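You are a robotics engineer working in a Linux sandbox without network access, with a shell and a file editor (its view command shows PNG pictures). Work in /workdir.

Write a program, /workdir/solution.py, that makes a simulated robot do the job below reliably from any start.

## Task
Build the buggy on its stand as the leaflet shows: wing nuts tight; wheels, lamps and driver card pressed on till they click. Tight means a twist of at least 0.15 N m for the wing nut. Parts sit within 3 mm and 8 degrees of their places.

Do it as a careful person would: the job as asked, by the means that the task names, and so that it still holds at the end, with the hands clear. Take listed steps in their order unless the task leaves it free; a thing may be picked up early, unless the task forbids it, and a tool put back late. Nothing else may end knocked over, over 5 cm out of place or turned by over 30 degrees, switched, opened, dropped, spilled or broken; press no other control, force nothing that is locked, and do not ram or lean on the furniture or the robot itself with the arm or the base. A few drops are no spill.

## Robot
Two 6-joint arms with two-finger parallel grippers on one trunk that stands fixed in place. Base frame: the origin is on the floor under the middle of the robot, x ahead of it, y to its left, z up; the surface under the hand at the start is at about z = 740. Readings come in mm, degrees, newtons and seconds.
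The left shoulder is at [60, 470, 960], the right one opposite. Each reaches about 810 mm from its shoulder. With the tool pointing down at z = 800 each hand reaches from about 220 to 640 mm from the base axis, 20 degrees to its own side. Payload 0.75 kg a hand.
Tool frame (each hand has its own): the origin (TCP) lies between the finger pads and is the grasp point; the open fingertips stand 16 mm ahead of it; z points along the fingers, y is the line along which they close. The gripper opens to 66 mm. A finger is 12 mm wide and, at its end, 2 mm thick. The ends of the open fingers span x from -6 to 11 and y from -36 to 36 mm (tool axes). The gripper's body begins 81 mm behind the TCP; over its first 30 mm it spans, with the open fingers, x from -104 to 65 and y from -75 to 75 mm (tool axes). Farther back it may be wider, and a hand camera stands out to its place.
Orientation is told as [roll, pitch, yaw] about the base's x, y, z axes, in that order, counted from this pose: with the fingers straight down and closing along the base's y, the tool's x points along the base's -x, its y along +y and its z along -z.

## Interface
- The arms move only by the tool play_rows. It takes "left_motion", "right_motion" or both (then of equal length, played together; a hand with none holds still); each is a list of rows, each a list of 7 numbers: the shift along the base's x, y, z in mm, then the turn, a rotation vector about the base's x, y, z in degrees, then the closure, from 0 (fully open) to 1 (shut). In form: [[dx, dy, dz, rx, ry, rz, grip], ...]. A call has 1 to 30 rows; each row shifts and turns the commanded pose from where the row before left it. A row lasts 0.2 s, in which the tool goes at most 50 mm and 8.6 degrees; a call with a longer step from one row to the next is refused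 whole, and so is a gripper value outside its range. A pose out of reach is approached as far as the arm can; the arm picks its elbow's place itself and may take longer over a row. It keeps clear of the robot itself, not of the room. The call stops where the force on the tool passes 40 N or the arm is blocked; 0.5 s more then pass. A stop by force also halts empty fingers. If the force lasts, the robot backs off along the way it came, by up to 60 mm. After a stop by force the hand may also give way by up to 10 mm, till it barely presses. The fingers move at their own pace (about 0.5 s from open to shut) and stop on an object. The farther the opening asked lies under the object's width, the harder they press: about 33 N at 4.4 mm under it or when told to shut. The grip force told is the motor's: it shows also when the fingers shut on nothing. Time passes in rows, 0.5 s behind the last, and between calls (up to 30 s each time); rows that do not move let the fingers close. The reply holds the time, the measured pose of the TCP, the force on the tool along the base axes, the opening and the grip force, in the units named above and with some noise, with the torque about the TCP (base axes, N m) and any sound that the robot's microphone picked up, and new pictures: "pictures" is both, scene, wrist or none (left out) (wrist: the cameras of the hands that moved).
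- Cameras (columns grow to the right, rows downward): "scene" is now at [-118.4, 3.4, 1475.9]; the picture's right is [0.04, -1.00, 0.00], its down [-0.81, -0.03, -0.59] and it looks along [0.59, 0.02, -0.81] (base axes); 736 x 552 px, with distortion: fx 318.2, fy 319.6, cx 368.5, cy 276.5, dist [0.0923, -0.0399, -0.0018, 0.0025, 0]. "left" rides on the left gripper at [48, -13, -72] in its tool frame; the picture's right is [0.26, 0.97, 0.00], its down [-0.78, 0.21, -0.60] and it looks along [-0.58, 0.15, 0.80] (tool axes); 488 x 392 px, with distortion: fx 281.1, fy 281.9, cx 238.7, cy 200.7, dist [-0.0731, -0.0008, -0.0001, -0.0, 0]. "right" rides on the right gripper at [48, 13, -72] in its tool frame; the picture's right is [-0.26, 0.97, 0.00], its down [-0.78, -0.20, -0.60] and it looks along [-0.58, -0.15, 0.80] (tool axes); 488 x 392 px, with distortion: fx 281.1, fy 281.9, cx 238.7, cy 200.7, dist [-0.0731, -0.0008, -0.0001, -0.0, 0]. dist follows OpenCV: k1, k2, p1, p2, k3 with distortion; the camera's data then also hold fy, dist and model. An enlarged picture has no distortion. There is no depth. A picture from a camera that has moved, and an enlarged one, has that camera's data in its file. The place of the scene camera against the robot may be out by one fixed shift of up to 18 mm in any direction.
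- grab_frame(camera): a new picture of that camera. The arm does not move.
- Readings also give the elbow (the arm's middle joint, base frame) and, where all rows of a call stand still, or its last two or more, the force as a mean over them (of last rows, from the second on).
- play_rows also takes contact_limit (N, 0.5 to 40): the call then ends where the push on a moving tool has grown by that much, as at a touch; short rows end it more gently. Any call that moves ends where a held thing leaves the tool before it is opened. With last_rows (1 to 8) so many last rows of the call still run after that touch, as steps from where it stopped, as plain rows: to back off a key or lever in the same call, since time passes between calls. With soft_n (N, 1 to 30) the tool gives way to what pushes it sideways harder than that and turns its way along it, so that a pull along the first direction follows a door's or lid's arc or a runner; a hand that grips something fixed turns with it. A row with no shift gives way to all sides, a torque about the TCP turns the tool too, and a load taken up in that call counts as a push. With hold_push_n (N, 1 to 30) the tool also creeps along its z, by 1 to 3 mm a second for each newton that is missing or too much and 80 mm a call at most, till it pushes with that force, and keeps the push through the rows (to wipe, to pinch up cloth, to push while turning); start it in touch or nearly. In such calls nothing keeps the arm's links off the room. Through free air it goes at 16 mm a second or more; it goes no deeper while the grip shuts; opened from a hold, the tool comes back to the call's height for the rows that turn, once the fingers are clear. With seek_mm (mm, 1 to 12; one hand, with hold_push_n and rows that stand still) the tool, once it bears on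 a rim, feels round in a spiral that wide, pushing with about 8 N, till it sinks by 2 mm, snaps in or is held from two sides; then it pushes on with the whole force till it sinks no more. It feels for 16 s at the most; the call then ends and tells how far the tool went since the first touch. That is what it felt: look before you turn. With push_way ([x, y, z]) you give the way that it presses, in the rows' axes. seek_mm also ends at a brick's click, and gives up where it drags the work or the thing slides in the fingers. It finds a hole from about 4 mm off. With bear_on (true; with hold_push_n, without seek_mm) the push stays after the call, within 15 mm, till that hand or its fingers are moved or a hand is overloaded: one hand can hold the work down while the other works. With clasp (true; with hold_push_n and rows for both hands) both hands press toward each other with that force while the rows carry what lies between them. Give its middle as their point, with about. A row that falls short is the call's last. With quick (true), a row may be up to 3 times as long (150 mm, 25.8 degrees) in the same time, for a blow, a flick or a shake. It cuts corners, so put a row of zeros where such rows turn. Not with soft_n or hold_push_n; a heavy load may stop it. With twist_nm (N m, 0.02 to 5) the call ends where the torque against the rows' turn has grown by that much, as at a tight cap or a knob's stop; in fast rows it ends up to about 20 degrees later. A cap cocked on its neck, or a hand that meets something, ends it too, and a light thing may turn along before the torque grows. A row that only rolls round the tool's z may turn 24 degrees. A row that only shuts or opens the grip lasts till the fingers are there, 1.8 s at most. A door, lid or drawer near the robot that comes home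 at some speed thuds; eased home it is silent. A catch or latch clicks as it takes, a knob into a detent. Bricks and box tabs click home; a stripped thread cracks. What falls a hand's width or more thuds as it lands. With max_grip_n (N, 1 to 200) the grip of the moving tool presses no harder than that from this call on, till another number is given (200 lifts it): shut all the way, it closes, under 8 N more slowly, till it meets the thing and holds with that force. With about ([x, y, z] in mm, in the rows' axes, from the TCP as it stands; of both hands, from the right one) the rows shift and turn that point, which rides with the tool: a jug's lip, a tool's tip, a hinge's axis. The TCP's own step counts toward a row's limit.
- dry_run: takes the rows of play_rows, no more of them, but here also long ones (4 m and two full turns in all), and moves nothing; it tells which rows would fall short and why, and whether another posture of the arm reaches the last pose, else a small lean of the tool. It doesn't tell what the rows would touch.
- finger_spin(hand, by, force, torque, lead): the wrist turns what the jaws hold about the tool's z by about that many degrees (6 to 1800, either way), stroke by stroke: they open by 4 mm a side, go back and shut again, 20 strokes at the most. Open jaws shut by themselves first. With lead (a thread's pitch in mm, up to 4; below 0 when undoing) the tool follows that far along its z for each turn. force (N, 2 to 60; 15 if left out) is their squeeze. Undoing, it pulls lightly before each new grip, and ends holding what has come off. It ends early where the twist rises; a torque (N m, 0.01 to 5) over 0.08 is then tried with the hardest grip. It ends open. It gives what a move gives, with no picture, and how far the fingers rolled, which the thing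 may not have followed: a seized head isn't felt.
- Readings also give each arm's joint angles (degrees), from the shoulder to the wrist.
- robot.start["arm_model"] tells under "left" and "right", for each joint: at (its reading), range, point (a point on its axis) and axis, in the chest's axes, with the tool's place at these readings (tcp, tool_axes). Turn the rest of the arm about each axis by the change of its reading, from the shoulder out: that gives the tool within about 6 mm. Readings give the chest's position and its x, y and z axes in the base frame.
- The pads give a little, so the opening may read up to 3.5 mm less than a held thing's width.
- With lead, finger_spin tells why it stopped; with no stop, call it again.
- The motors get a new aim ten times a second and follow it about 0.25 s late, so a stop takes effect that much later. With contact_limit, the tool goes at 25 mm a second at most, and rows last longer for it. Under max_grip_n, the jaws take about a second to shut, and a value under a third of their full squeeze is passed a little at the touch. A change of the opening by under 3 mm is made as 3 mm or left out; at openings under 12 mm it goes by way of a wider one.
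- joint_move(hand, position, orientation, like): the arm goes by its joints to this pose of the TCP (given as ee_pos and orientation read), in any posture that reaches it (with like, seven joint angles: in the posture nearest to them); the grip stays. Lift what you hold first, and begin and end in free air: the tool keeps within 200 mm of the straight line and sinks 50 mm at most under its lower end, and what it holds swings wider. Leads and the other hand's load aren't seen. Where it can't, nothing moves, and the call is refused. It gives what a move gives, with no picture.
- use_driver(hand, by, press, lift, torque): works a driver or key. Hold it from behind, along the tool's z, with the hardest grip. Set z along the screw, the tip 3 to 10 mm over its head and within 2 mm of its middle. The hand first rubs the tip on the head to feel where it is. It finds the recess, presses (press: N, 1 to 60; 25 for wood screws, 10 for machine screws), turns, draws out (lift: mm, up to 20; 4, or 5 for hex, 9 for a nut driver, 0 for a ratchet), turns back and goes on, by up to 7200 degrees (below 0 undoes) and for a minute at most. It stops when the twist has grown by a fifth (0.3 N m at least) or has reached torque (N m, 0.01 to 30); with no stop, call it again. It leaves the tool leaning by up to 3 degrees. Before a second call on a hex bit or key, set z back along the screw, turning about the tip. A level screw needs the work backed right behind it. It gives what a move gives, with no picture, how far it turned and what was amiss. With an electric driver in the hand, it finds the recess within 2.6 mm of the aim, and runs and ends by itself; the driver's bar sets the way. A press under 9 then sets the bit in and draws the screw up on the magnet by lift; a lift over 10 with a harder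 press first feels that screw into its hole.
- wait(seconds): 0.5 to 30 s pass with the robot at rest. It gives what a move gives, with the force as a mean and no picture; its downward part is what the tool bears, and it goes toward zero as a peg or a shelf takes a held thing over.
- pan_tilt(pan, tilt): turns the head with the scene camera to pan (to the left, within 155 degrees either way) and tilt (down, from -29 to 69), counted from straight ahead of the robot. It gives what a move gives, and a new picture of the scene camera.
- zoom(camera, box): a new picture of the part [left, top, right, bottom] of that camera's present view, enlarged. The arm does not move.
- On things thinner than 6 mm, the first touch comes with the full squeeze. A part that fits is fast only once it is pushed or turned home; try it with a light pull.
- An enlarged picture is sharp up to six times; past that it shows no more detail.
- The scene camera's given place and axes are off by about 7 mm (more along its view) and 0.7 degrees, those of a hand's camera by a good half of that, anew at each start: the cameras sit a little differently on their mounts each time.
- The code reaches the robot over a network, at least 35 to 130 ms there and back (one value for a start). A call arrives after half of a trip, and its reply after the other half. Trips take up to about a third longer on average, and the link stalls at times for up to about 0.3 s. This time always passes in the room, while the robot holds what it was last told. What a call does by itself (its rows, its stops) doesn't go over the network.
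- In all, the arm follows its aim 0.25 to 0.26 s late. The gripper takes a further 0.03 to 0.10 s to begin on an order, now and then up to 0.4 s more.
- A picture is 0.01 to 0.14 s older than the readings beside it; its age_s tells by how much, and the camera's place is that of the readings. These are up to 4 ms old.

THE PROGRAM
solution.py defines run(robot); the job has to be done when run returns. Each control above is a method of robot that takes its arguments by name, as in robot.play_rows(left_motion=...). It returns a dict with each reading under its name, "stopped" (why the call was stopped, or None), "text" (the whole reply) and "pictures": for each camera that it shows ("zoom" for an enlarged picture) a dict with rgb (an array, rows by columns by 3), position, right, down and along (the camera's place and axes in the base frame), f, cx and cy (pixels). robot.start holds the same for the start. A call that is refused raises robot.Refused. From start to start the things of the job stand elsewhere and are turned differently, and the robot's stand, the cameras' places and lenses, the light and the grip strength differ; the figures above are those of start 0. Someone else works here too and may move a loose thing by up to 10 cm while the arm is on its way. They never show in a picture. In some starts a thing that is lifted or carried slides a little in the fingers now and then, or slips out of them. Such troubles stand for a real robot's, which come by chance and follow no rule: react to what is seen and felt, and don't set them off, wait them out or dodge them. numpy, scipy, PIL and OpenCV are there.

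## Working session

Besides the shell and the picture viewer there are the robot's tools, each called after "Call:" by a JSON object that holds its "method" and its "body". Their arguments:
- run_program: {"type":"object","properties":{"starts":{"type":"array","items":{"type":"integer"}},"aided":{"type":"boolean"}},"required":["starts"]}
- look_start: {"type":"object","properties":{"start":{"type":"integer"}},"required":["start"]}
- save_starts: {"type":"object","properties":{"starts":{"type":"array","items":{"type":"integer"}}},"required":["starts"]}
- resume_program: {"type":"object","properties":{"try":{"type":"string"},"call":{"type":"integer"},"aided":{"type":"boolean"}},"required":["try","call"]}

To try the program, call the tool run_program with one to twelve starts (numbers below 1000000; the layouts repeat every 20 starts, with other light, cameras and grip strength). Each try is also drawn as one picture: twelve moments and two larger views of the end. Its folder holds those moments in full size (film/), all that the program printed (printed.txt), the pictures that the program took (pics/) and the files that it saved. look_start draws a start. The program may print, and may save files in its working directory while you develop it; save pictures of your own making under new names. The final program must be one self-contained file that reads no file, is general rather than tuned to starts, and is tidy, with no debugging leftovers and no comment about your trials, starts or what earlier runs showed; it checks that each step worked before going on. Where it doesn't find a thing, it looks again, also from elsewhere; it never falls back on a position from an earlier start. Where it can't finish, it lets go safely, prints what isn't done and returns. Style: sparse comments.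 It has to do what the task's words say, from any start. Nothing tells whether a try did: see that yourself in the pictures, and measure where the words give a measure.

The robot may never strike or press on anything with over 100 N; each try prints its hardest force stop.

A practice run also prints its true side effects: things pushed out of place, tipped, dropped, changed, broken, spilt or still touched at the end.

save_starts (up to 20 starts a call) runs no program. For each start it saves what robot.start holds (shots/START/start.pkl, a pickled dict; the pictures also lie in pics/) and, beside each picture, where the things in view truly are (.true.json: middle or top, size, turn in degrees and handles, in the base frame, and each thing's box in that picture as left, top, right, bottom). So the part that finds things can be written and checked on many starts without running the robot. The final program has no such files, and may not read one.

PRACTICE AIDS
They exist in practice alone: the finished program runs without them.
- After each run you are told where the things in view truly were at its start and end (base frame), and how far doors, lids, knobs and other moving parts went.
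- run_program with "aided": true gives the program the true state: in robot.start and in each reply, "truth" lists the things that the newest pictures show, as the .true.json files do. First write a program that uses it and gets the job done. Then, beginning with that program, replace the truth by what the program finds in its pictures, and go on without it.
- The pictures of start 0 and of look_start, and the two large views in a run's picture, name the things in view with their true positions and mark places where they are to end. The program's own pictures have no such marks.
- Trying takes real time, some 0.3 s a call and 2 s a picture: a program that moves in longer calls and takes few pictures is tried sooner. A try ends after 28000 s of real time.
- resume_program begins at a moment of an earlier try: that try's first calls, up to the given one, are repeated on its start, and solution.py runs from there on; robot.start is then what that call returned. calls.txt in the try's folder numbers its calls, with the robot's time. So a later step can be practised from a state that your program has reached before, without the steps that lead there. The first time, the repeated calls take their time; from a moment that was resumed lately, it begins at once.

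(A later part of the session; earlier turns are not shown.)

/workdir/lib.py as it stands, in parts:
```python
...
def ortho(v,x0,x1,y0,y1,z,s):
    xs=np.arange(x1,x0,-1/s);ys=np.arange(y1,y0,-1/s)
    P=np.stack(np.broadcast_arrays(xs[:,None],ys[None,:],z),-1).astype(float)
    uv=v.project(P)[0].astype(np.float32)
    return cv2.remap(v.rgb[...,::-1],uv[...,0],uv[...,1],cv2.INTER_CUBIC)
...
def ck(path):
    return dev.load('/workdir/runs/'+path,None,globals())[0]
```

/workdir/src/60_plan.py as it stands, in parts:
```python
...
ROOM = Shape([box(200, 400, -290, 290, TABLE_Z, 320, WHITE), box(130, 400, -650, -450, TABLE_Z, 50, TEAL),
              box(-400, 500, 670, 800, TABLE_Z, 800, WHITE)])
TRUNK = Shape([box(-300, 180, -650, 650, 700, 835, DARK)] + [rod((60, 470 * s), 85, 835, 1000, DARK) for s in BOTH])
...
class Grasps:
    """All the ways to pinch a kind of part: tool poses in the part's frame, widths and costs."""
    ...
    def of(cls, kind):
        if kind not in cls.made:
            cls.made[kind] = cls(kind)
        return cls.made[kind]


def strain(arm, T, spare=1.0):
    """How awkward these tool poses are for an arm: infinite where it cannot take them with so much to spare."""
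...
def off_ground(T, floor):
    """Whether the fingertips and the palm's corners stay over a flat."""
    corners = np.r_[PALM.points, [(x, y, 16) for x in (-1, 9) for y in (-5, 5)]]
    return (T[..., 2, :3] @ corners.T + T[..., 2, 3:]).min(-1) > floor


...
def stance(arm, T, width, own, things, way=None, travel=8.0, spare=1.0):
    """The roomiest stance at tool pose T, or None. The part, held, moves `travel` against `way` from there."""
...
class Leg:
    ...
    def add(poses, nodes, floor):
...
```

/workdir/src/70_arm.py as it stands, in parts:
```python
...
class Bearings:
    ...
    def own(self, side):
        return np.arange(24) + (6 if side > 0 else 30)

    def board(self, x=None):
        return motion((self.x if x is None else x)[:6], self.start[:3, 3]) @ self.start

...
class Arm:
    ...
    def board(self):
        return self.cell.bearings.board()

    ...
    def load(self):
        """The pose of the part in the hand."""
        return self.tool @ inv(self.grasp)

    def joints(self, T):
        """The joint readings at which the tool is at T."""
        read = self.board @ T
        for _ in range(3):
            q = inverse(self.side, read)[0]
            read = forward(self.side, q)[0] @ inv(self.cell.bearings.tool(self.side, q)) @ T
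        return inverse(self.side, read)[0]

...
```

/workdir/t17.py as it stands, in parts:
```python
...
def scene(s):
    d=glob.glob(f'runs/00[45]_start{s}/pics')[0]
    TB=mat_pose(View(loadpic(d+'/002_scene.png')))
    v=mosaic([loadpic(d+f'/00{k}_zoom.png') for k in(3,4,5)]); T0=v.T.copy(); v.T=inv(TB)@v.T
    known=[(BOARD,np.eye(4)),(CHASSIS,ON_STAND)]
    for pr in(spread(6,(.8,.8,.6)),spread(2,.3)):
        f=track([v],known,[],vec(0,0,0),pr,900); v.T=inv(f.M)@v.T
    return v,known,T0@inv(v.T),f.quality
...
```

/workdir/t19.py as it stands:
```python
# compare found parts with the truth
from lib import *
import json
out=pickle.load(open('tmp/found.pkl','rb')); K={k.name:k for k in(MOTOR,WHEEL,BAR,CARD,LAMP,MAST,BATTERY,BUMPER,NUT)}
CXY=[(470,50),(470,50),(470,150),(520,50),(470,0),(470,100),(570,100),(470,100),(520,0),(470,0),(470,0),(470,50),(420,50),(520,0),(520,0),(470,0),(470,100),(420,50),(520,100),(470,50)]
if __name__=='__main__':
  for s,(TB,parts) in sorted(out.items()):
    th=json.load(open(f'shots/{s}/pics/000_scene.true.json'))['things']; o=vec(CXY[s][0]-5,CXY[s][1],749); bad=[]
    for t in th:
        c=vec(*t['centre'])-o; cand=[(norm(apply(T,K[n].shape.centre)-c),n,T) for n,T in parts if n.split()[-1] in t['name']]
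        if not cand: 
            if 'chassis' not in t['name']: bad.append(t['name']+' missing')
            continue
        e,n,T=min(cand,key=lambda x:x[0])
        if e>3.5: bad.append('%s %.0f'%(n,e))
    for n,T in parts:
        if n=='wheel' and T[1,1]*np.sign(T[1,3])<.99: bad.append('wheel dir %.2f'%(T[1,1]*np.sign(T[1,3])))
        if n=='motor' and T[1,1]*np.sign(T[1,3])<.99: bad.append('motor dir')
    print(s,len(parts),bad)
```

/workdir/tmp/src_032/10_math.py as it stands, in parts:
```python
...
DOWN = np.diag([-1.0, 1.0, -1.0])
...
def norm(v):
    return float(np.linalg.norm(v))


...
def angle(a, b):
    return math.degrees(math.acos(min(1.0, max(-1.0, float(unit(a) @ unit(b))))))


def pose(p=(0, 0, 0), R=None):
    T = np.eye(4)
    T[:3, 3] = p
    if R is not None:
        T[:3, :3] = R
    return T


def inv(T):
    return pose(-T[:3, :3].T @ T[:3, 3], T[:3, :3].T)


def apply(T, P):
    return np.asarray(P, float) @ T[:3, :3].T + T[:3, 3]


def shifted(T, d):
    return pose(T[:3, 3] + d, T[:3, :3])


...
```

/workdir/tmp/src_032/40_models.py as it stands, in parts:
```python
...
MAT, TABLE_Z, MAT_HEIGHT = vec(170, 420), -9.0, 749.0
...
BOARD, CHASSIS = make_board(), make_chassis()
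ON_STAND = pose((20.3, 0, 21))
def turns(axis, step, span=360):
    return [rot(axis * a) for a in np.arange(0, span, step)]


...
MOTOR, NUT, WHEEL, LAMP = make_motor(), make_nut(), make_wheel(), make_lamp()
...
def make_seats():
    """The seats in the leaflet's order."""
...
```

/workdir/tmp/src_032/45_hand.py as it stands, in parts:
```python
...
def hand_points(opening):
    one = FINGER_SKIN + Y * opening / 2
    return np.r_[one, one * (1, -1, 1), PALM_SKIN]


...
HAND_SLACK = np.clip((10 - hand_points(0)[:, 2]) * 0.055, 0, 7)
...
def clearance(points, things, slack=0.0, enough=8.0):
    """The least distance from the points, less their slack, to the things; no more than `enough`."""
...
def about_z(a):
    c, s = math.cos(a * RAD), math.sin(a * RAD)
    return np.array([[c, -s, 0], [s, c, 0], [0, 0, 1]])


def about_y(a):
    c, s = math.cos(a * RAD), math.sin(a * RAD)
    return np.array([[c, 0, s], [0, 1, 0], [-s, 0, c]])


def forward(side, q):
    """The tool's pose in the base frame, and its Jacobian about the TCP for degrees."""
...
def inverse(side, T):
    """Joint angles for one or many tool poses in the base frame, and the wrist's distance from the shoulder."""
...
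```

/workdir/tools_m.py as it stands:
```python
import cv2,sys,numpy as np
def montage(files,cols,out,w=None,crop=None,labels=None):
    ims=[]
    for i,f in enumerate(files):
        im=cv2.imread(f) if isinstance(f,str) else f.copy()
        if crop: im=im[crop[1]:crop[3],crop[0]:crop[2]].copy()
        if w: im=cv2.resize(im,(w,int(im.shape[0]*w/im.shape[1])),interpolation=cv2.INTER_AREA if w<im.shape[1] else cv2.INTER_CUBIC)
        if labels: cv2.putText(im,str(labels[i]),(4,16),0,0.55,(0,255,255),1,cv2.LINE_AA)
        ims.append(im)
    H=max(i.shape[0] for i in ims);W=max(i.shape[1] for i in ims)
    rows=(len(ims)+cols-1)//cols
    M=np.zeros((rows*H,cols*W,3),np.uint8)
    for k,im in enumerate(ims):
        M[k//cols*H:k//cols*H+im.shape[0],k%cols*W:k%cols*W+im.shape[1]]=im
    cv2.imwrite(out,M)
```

```bash
cd /workdir && cat > t43.py <<'E'
# t43.py layout seat : why a plan fails
from lib import *
from t19 import CXY,K
from t23f import setup
s,idx=int(sys.argv[1]),int(sys.argv[2])
arms,seat,p,things,goals=setup(s,idx)
kind=seat.kind; tb=Grasps.of(kind)
print(seat.name,'at',p[1][:3,3],'up',p[1][2,:3],'x',p[1][:3,0],'y',p[1][:3,1],len(tb.G))
for tag,poses,floor,ent in(('take',[p[1]],TABLE_Z,()),('leave',goals,0,(seat.way,seat.travel-seat.drop+3))):
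  for arm in arms:
    rows=[];n0=n1=0;dmin=999;seen=set()
    for P in poses:
      for S in kind.twins:
        T=P@S@tb.G; ok=off_ground(T,floor); c=strain(arm,T); n0+=ok.sum(); dmin=min(dmin,inverse(arm.side,arm.board@T[ok])[1].min(initial=999))
        for k in np.nonzero(ok&np.isfinite(c))[0]:
            key=tuple(T[k].round(1).ravel())
            if key in seen: continue
            seen.add(key)
            n1+=1; st=stance(arm,T[k],tb.width[k],[(kind.shape,P@S)],things,*ent)
            rows.append((st is None,c[k]+(st.cost if st else 0),k,angle(T[k,:3,2],-Z),clearance(apply(T[k],hand_points(tb.width[k]+5)),things,HAND_SLACK,4),inverse(arm.side,arm.board@T[k])[1]))
    rows.sort(key=lambda r:(r[0],r[1] if not r[0] else -r[4]))
    print(tag,arm.name,'offground',n0,'dmin %.0f'%dmin,'reach',n1,'ok',sum(not r[0] for r in rows),' '.join('%s%d:c%.1f/%.0f°/room%.1f/d%.0f'%('x' if r[0] else '',r[2],r[1],r[3],r[4],r[5]) for r in rows[:5]))
E
cat > t23f.py <<'E'
from lib import *
from t19 import CXY,K
class FA:
    def __init__(s,name,side,B): s.name,s.side,s.board=name,side,B
out=pickle.load(open('tmp/found.pkl','rb'))
def setup(s,idx):
    B=pose((CXY[s][0]-5,CXY[s][1],749)); arms=[FA('left',1,B),FA('right',-1,B)]
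    parts=[[K[n],T] for n,T in out[s][1]]; done=[]
    for i,seat in enumerate(make_seats()):
        c=[p for p in parts if p[0] is seat.kind]; goal=ON_STAND@seat.T
        p=min(c,key=lambda p:norm(p[1][:3,3]-goal[:3,3])) if c else None; parts=[x for x in parts if x is not p]
        if i==idx:
            things=[(BOARD,np.eye(4)),(CHASSIS,ON_STAND),(ROOM,np.eye(4)),(TRUNK,inv(B))]+done+[(k.shape,T) for k,T in parts]
            g=shifted(goal,-seat.way*seat.drop)
            return arms,seat,p,things,[g@pose(R=R) for R in turns(Z,15,180 if seat.kind is NUT else 1)]
        done.append((seat.kind.shape,goal))
E
export OMP_NUM_THREADS=1; (python t23.py 5 7 16 13 14 > tmp/o2.txt &  for a in "3 12" "6 12" "3 14" "12 13" "6 9" "18 9" "6 1" "6 17" "2 17" "8 4"; do echo "== $a"; python t43.py $a; done; wait; cat tmp/o2.txt)
```

```text
== 3 12
bumper at [143.96 371.2    4.28] up [ 0.   -0.01  1.  ] x [-0.99  0.15  0.  ] y [-0.15 -0.99 -0.01] 1344
take left offground 1360 dmin 484 reach 67 ok 0 x1212:c1.5/33°/room-4.0/d485 x1164:c1.5/33°/room-4.0/d486 x780:c1.5/33°/room-4.0/d485 x972:c1.6/33°/room-4.1/d484 x1024:c3.9/43°/room-4.2/d517
take right offground 1360 dmin 899 reach 0 ok 0 
leave left offground 1672 dmin 398 reach 181 ok 46 492:c0.0/0°/room3.8/d548 299:c0.3/8°/room3.1/d536 348:c0.3/0°/room3.8/d550 876:c0.4/34°/room3.7/d499 1068:c0.4/34°/room3.7/d492
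leave right offground 1672 dmin 467 reach 95 ok 18 1309:c1.0/34°/room3.2/d555 925:c1.3/34°/room3.2/d562 926:c1.6/37°/room2.7/d539 1310:c1.6/37°/room2.7/d532 1118:c1.6/37°/room2.7/d546
== 6 12
bumper at [176.33 336.13   4.66] up [0.16 0.14 0.98] x [-0.69  0.71  0.16] y [-0.69 -0.71  0.14] 1344
take left offground 1336 dmin 547 reach 24 ok 0 x1208:c1.9/31°/room-2.9/d575 x1017:c2.2/27°/room-3.2/d578 x1159:c3.1/37°/room-3.3/d568 x968:c2.0/31°/room-3.7/d569 x1016:c0.9/31°/room-3.7/d565
take right offground 1336 dmin 924 reach 0 ok 0 
leave left offground 1672 dmin 409 reach 175 ok 49 492:c0.1/0°/room3.8/d551 348:c0.3/0°/room3.8/d554 299:c0.3/8°/room3.1/d541 876:c0.4/34°/room3.7/d487 1068:c0.4/34°/room3.7/d481
leave right offground 1672 dmin 536 reach 14 ok 10 1264:c2.6/44°/room1.9/d560 880:c2.8/44°/room1.9/d566 1072:c3.4/44°/room1.9/d573 1263:c3.5/40°/room2.2/d575 1311:c5.0/40°/room2.3/d581
== 3 14
right lamp at [ 177.37 -318.62   -1.97] up [-1.  0.  0.] x [ 0.  0. -1.] y [-0.73  0.68  0.  ] 96
take left offground 308 dmin 822 reach 0 ok 0 
take right offground 308 dmin 509 reach 15 ok 0 x42:c6.3/45°/room-5.8/d549 x28:c0.7/33°/room-6.3/d552 x43:c4.2/38°/room-6.6/d564 x77:c4.2/40°/room-6.8/d540 x91:c0.7/38°/room-7.1/d559
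leave left offground 816 dmin 403 reach 192 ok 157 57:c0.1/23°/room4.0/d539 10:c0.1/15°/room4.0/d545 62:c0.1/15°/room4.0/d540 62:c0.1/15°/room4.0/d539 62:c0.1/15°/room4.0/d543
leave right offground 816 dmin 435 reach 112 ok 73 56:c0.3/30°/room3.7/d537 57:c0.4/23°/room4.0/d555 55:c0.6/38°/room3.2/d520 56:c0.6/30°/room3.7/d520 55:c0.6/38°/room3.2/d549
== 12 13
left lamp at [ 153.8  -359.79    7.05] up [-1.  0.  0.] x [ 0. -0. -1.] y [0.98 0.2  0.  ] 96
take left offground 364 dmin 763 reach 0 ok 0 
take right offground 364 dmin 385 reach 83 ok 0 x3:c0.1/22°/room-0.9/d532 x51:c0.6/22°/room-1.9/d532 x2:c1.0/47°/room-2.4/d390 x2:c0.1/15°/room-3.0/d531 x1:c0.0/7°/room-3.1/d531
leave left offground 816 dmin 298 reach 320 ok 205 12:c0.0/0°/room4.0/d484 12:c0.0/0°/room4.0/d483 60:c0.0/0°/room4.0/d482 12:c0.0/0°/room4.0/d482 60:c0.0/0°/room4.0/d483
leave right offground 816 dmin 430 reach 114 ok 67 57:c0.3/23°/room4.0/d548 9:c0.6/23°/room4.0/d544 9:c0.6/23°/room4.0/d540 56:c0.7/30°/room3.7/d513 55:c0.7/38°/room3.2/d492
== 6 9
rear right wheel at [ -11.85 -134.33   26.19] up [-0.21 -0.01  0.98] x [-0.98 -0.01 -0.21] y [ 0.01 -1.   -0.01] 96
take left offground 502 dmin 523 reach 12 ok 0 x64:c4.1/39°/room-3.6/d574 x16:c1.5/39°/room-4.7/d571 x63:c3.3/47°/room-5.8/d562 x64:c7.8/62°/room-6.7/d533 x15:c3.1/60°/room-6.7/d541
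take right offground 502 dmin 476 reach 37 ok 8 56:c1.1/33°/room2.7/d559 57:c1.3/26°/room4.0/d571 9:c2.4/26°/room4.0/d575 8:c2.6/33°/room4.0/d562 58:c3.0/20°/room4.0/d585
leave left offground 484 dmin 543 reach 3 ok 0 x63:c5.2/49°/room-9.8/d570 x15:c2.9/49°/room-9.9/d567 x66:c10.3/60°/room-10.0/d560
leave right offground 484 dmin 599 reach 0 ok 0 
== 18 9
rear right wheel at [ -12.06 -134.32   26.43] up [-0.29 -0.01  0.96] x [-0.96 -0.01 -0.29] y [ 0.01 -1.   -0.01] 96
take left offground 504 dmin 494 reach 36 ok 3 15:c1.7/27°/room4.0/d572 63:c2.7/27°/room4.0/d578 64:c2.8/33°/room2.9/d561 x15:c1.0/38°/room-3.3/d543 x31:c5.4/37°/room-3.6/d579
take right offground 504 dmin 447 reach 60 ok 32 57:c0.2/28°/room4.0/d521 40:c0.2/31°/room4.0/d545 56:c0.3/35°/room4.0/d508 58:c0.3/23°/room4.0/d536 41:c0.3/38°/room4.0/d533
leave left offground 484 dmin 505 reach 28 ok 0 x62:c2.4/33°/room-4.2/d575 x63:c2.1/37°/room-6.6/d562 x65:c5.8/40°/room-7.1/d579 x14:c1.6/33°/room-7.7/d571 x66:c7.9/47°/room-7.7/d573
leave right offground 484 dmin 564 reach 0 ok 0 
== 6 1
rear right motor at [  90.72 -225.95   11.2 ] up [-0.  0.  1.] x [-1. -0. -0.] y [ 0. -1.  0.] 652
take left offground 197 dmin 711 reach 0 ok 0 
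take right offground 197 dmin 517 reach 49 ok 14 361:c2.2/30°/room4.0/d577 212:c2.3/30°/room4.0/d578 138:c2.3/30°/room4.0/d578 283:c2.5/30°/room3.1/d577 533:c3.1/30°/room3.4/d572
leave left offground 213 dmin 546 reach 18 ok 4 363:c2.2/45°/room3.8/d577 510:c3.8/45°/room1.2/d567 509:c3.8/38°/room1.7/d581 535:c10.3/45°/room1.0/d571 x536:c10.2/52°/room-1.7/d559
leave right offground 213 dmin 651 reach 0 ok 0 
== 6 17
flag mast at [ 116.42 -341.8     0.  ] up [0.   0.01 1.  ] x [-0.01 -1.    0.  ] y [ 1.   -0.01  0.01] 1996
take left offground 604 dmin 743 reach 0 ok 0 
take right offground 604 dmin 467 reach 87 ok 70 252:c0.4/45°/room4.0/d526 969:c0.4/45°/room4.0/d544 1885:c0.4/45°/room4.0/d544 1926:c0.5/45°/room4.0/d519 1010:c0.5/45°/room4.0/d520
leave left offground 678 dmin 518 reach 62 ok 28 1265:c1.1/53°/room4.0/d555 1191:c1.2/68°/room4.0/d557 1263:c1.3/68°/room4.0/d532 1192:c1.4/60°/room4.0/d564 1264:c1.9/60°/room4.0/d541
leave right offground 678 dmin 637 reach 0 ok 0 
== 2 17
flag mast at [ 116.32 -341.68    0.04] up [-0.  0.  1.] x [-0.04 -1.   -0.  ] y [ 1.   -0.04  0.  ] 1996
take left offground 604 dmin 643 reach 0 ok 0 
take right offground 604 dmin 396 reach 214 ok 170 892:c0.2/30°/room4.0/d544 971:c0.2/30°/room4.0/d519 1887:c0.2/30°/room4.0/d520 511:c0.2/30°/room4.0/d544 1465:c0.2/30°/room4.0/d545
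leave left offground 678 dmin 408 reach 270 ok 166 1593:c0.2/30°/room4.0/d542 132:c0.2/30°/room4.0/d534 1123:c0.2/30°/room4.0/d537 551:c0.3/30°/room4.0/d519 1505:c0.3/30°/room4.0/d521
leave right offground 678 dmin 605 reach 0 ok 0 
== 8 4
rear clamp bar at [ 44.29 341.78  11.02] up [0.01 0.01 1.  ] x [1.   0.01 0.01] y [-0.01  1.    0.01] 1344
take left offground 1512 dmin 431 reach 308 ok 230 12:c0.0/1°/room4.0/d516 60:c0.0/1°/room4.0/d514 108:c0.0/1°/room4.0/d514 156:c0.0/1°/room4.0/d512 204:c0.0/1°/room4.0/d518
take right offground 1512 dmin 783 reach 0 ok 0 
leave left offground 1824 dmin 568 reach 13 ok 8 919:c3.0/42°/room2.8/d580 1112:c3.7/36°/room2.4/d584 1064:c5.9/36°/room2.9/d588 1063:c6.5/42°/room2.8/d578 871:c7.1/42°/room2.8/d583
leave right offground 1824 dmin 568 reach 13 ok 8 881:c3.0/42°/room2.8/d580 1264:c3.7/36°/room2.4/d584 1312:c5.9/36°/room2.9/d588 1313:c6.5/42°/room2.8/d578 929:c7.1/42°/room2.8/d583
5 (470, 100) 13s rlmot:l1/15° rrmot:rl7/22° flmot:l1/7° frmot:r5/37° rcbar:l0/30° fcbar:l0/0° rwnut:ll10/60° fwnut:l4/60° rlwhe:l0/17° rrwhe:NONE flwhe:l0/0° frwhe:l0/15° bum:l1/0° llam:l7/52° rlam:rl14/52° dcar:rl11/52° bat:rl6/15° fmas:NONE
7 (470, 100) 9s rlmot:l1/15° rrmot:rl7/22° flmot:l1/7° frmot:r5/37° rcbar:l0/30° fcbar:l0/0° rwnut:l4/60° fwnut:l3/68° rlwhe:l0/17° rrwhe:r2/41° flwhe:l0/0° frwhe:l0/7° bum:NONE llam:rl11/52° rlam:rl11/52° dcar:rl11/52° bat:rl5/15° fmas:NONE
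16 (470, 100) 8s rlmot:l1/15° rrmot:rl7/22° flmot:l1/7° frmot:r5/37° rcbar:l0/30° fcbar:l0/0° rwnut:l4/60° fwnut:NONE rlwhe:l0/17° rrwhe:r2/41° flwhe:l0/0° frwhe:l0/7° bum:l2/15° llam:NONE rlam:rl11/52° dcar:rl11/52° bat:rl5/15° fmas:NONE
13 (520, 0) 3s rlmot:l4/38° rrmot:r4/38° flmot:l1/23° frmot:r1/23° rcbar:l14/36° fcbar:l0/30° rwnut:l9/45° fwnut:l2/68° rlwhe:l1/37° rrwhe:r1/37° flwhe:l0/17° frwhe:r0/17° bum:l2/15° llam:r6/52° rlam:NONE dcar:r6/52° bat:r3/52° fmas:r2/60°
14 (520, 0) 13s rlmot:l4/38° rrmot:r4/38° flmot:l1/23° frmot:r1/23° rcbar:l11/42° fcbar:l0/30° rwnut:l12/52° fwnut:lr9/60° rlwhe:l1/37° rrwhe:r1/37° flwhe:l0/17° frwhe:r0/17° bum:l2/15° llam:rl11/52° rlam:rl11/52° dcar:r9/45° bat:r4/45° fmas:r2/60°
```

```bash
cd /workdir && export OMP_NUM_THREADS=1 && cat > t44.py <<'E'
from lib import *
for f in ('020_start0/ck_190.pkl','020_start4/ck_198.pkl','032_start12/ck_629.pkl'):
    c=ck(f); b=c.bearings; print(f,b.board()[:3,3],b.x[:6])
    for a in c.arms:
        print('  ',a.name,b.x[b.own(a.side)][:18])
        for T in(pose((90,150*a.side,10),DOWN),pose((60,0,40),about_z(-30*a.side)@about_y(-40)@DOWN)):
            q,d=inverse(a.side,a.board@T); q2=a.joints(T); print('     ',q,d,q2-q,inverse(a.side,forward(a.side,q2)[0])[1])
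st=pickle.load(open('shots/0/start.pkl','rb'))
for j in st['arm_model']['left']['joints'] if 'joints' in st['arm_model']['left'] else [st['arm_model']['left']]: print(j)
E
python t44.py; cat > t45.py <<'E'
from lib import *
from t17 import scene
from t19 import K
out=pickle.load(open('tmp/found.pkl','rb')); ims=[]
for s,y in((3,-1),(12,-1),(13,-1),(16,-1),(16,1),(7,1),(6,1),(3,1)):
    v,known,TB,q=scene(s); im=ortho(v,-220,260,*sorted((y*200,y*560)),0,1.0); ims.append(im)
montage(ims,4,'tmp/a.png',labels=['3','12','13','16','16','7','6','3'])
E
python t45.py
```

```text
020_start0/ck_190.pkl [465.29  41.72 747.5 ] [-7.51  3.88 -9.57  0.4  -0.25 -0.33]
   left [-0.48  0.63 -1.05  4.12 -0.34  1.58 -0.19 -0.25  0.39  0.41 -0.47 -0.16 -0.11 -0.36 -0.1   0.48  0.8   2.47]
      [29.41 59.7  50.21 -0.2  70.32 28.76] 571.1316859869544 [ 0.55  0.05  0.24 -4.22  1.05 -1.65] 570.7074364175119
      [ 45.73  48.48  76.83 -31.85  18.58  42.03] 509.26522028306323 [ 0.64 -0.24  0.66 -4.46  0.89 -1.3 ] 507.3572298924235
   right [ 1.58  0.73 -0.36 -7.23  1.77 -2.66  0.51  0.48 -1.77 -0.17 -0.59 -0.2   0.08 -0.47  0.3  -0.18 -0.96 -1.41]
      [36.06 79.12 11.23  0.29 89.58 36.77] 610.8766830292254 [-1.68 -0.56  0.    7.41 -1.    2.75] 605.8532368636958
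      [ 51.66  61.28  50.57 -26.28  33.02  40.16] 570.5044475025772 [-1.64  0.11 -1.8   8.6   0.09  1.4 ] 573.632954127301
020_start4/ck_198.pkl [473.96   2.16 749.1 ] [ 1.58 13.11  2.46  0.13 -0.46  0.44]
   left [-0.56  0.12 -0.44  0.23 -0.73 -2.8  -0.06  0.   -0.7   0.24 -0.51  0.22 -0.16 -0.41 -0.03  0.54  0.29 -0.8 ]
      [32.25 67.32 34.57 -0.01 77.83 32.74] 593.3233311064246 [ 0.68  0.58 -0.74 -0.33  1.82  3.15] 594.1064979215051
      [ 48.16  54.45  64.28 -28.88  25.33  40.94] 542.0908265603784 [ 0.73  0.2  -0.31  0.07  1.77  2.67] 542.8152104739302
   right [ 1.29  0.65 -1.23 -2.38 -2.45  0.62 -0.01  0.22 -0.3  -0.12 -0.5   0.06 -0.04 -0.54  0.33 -0.6  -0.81  0.52]
      [32.67 70.37 28.29 -0.25 81.22 32.22] 599.1525180739887 [-1.32  1.21 -2.29  2.53  4.63 -0.74] 600.8251857349895
      [ 48.38  55.25  62.57 -27.25  26.05  38.55] 546.067039559056 [-1.31 -0.14  0.12  3.46  3.6  -1.74] 545.7939260020424
032_start12/ck_629.pkl [417.26  47.93 748.44] [ 8.71  4.31 -4.42 -0.01 -0.27 -0.55]
   left [ 0.18  0.51 -0.85  0.5  -0.56 -3.35 -0.23 -0.17  0.47  0.3  -0.46  0.28 -0.04 -0.55 -0.17 -0.45  1.84  1.85]
      [31.34 49.29 71.18 -0.09 59.63 31.08] 524.8190816693599 [-0.03  0.22 -0.32 -0.52  1.55  3.8 ] 525.6590278194724
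      [ 49.43  42.57  88.98 -50.8   15.81  64.55] 471.66136472049976 [-0.   -0.03 -0.06  1.23  1.32  2.  ] 471.8747106622008
   right [-0.3   0.12 -0.41  0.14  0.37  0.81  0.11  0.16 -0.79 -0.2  -0.49  0.01  0.26 -0.78  0.14  0.1  -2.02 -1.36]
      [39.41 61.73 46.09  0.12 72.14 39.69] 578.0361735944264 [ 0.38  0.26 -0.7   0.15  0.62 -0.91] 579.1267839645886
      [ 56.01  55.61  61.98 -34.59  29.98  51.67] 547.4067144292105 [ 0.4   0.12 -0.68  1.03  0.6  -1.89] 548.9365338272264
{'at': [42.16, 14.89, 0.0, 86.8, 0.08, 79.55, 41.98], 'range': [[-175.0, 175.0], [-104.0, 70.0], [0.0, 0.0], [2.0, 178.0], [-175.0, 175.0], [-105.0, 126.0], [-175.0, 175.0]], 'point': [[60.0, 470.0, -48.0], [60.0, 470.0, 0.0], [60.0, 470.0, 0.0], [159.8, 379.6, 274.6], [305.0, 248.2, 234.1], [377.6, 182.4, 213.8], [375.8, 183.9, 109.1]], 'axis': [[0.0, 0.0, -1.0], [0.6712, 0.7413, 0.0], [0.0, 0.0, 0.0], [0.6712, 0.7413, 0.0], [-0.7259, 0.6573, 0.2027], [0.671, 0.7414, -0.0013], [0.017, -0.0137, 0.9998]], 'slides': [False, False, False, False, False, False, False], 'tcp': [374.3, 185.2, 14.1], 'tool_axes': [[-0.9999, 0.0019, 0.0162], [0.0022, 0.9999, 0.0136], [-0.0162, 0.0137, -0.9998]]}
```

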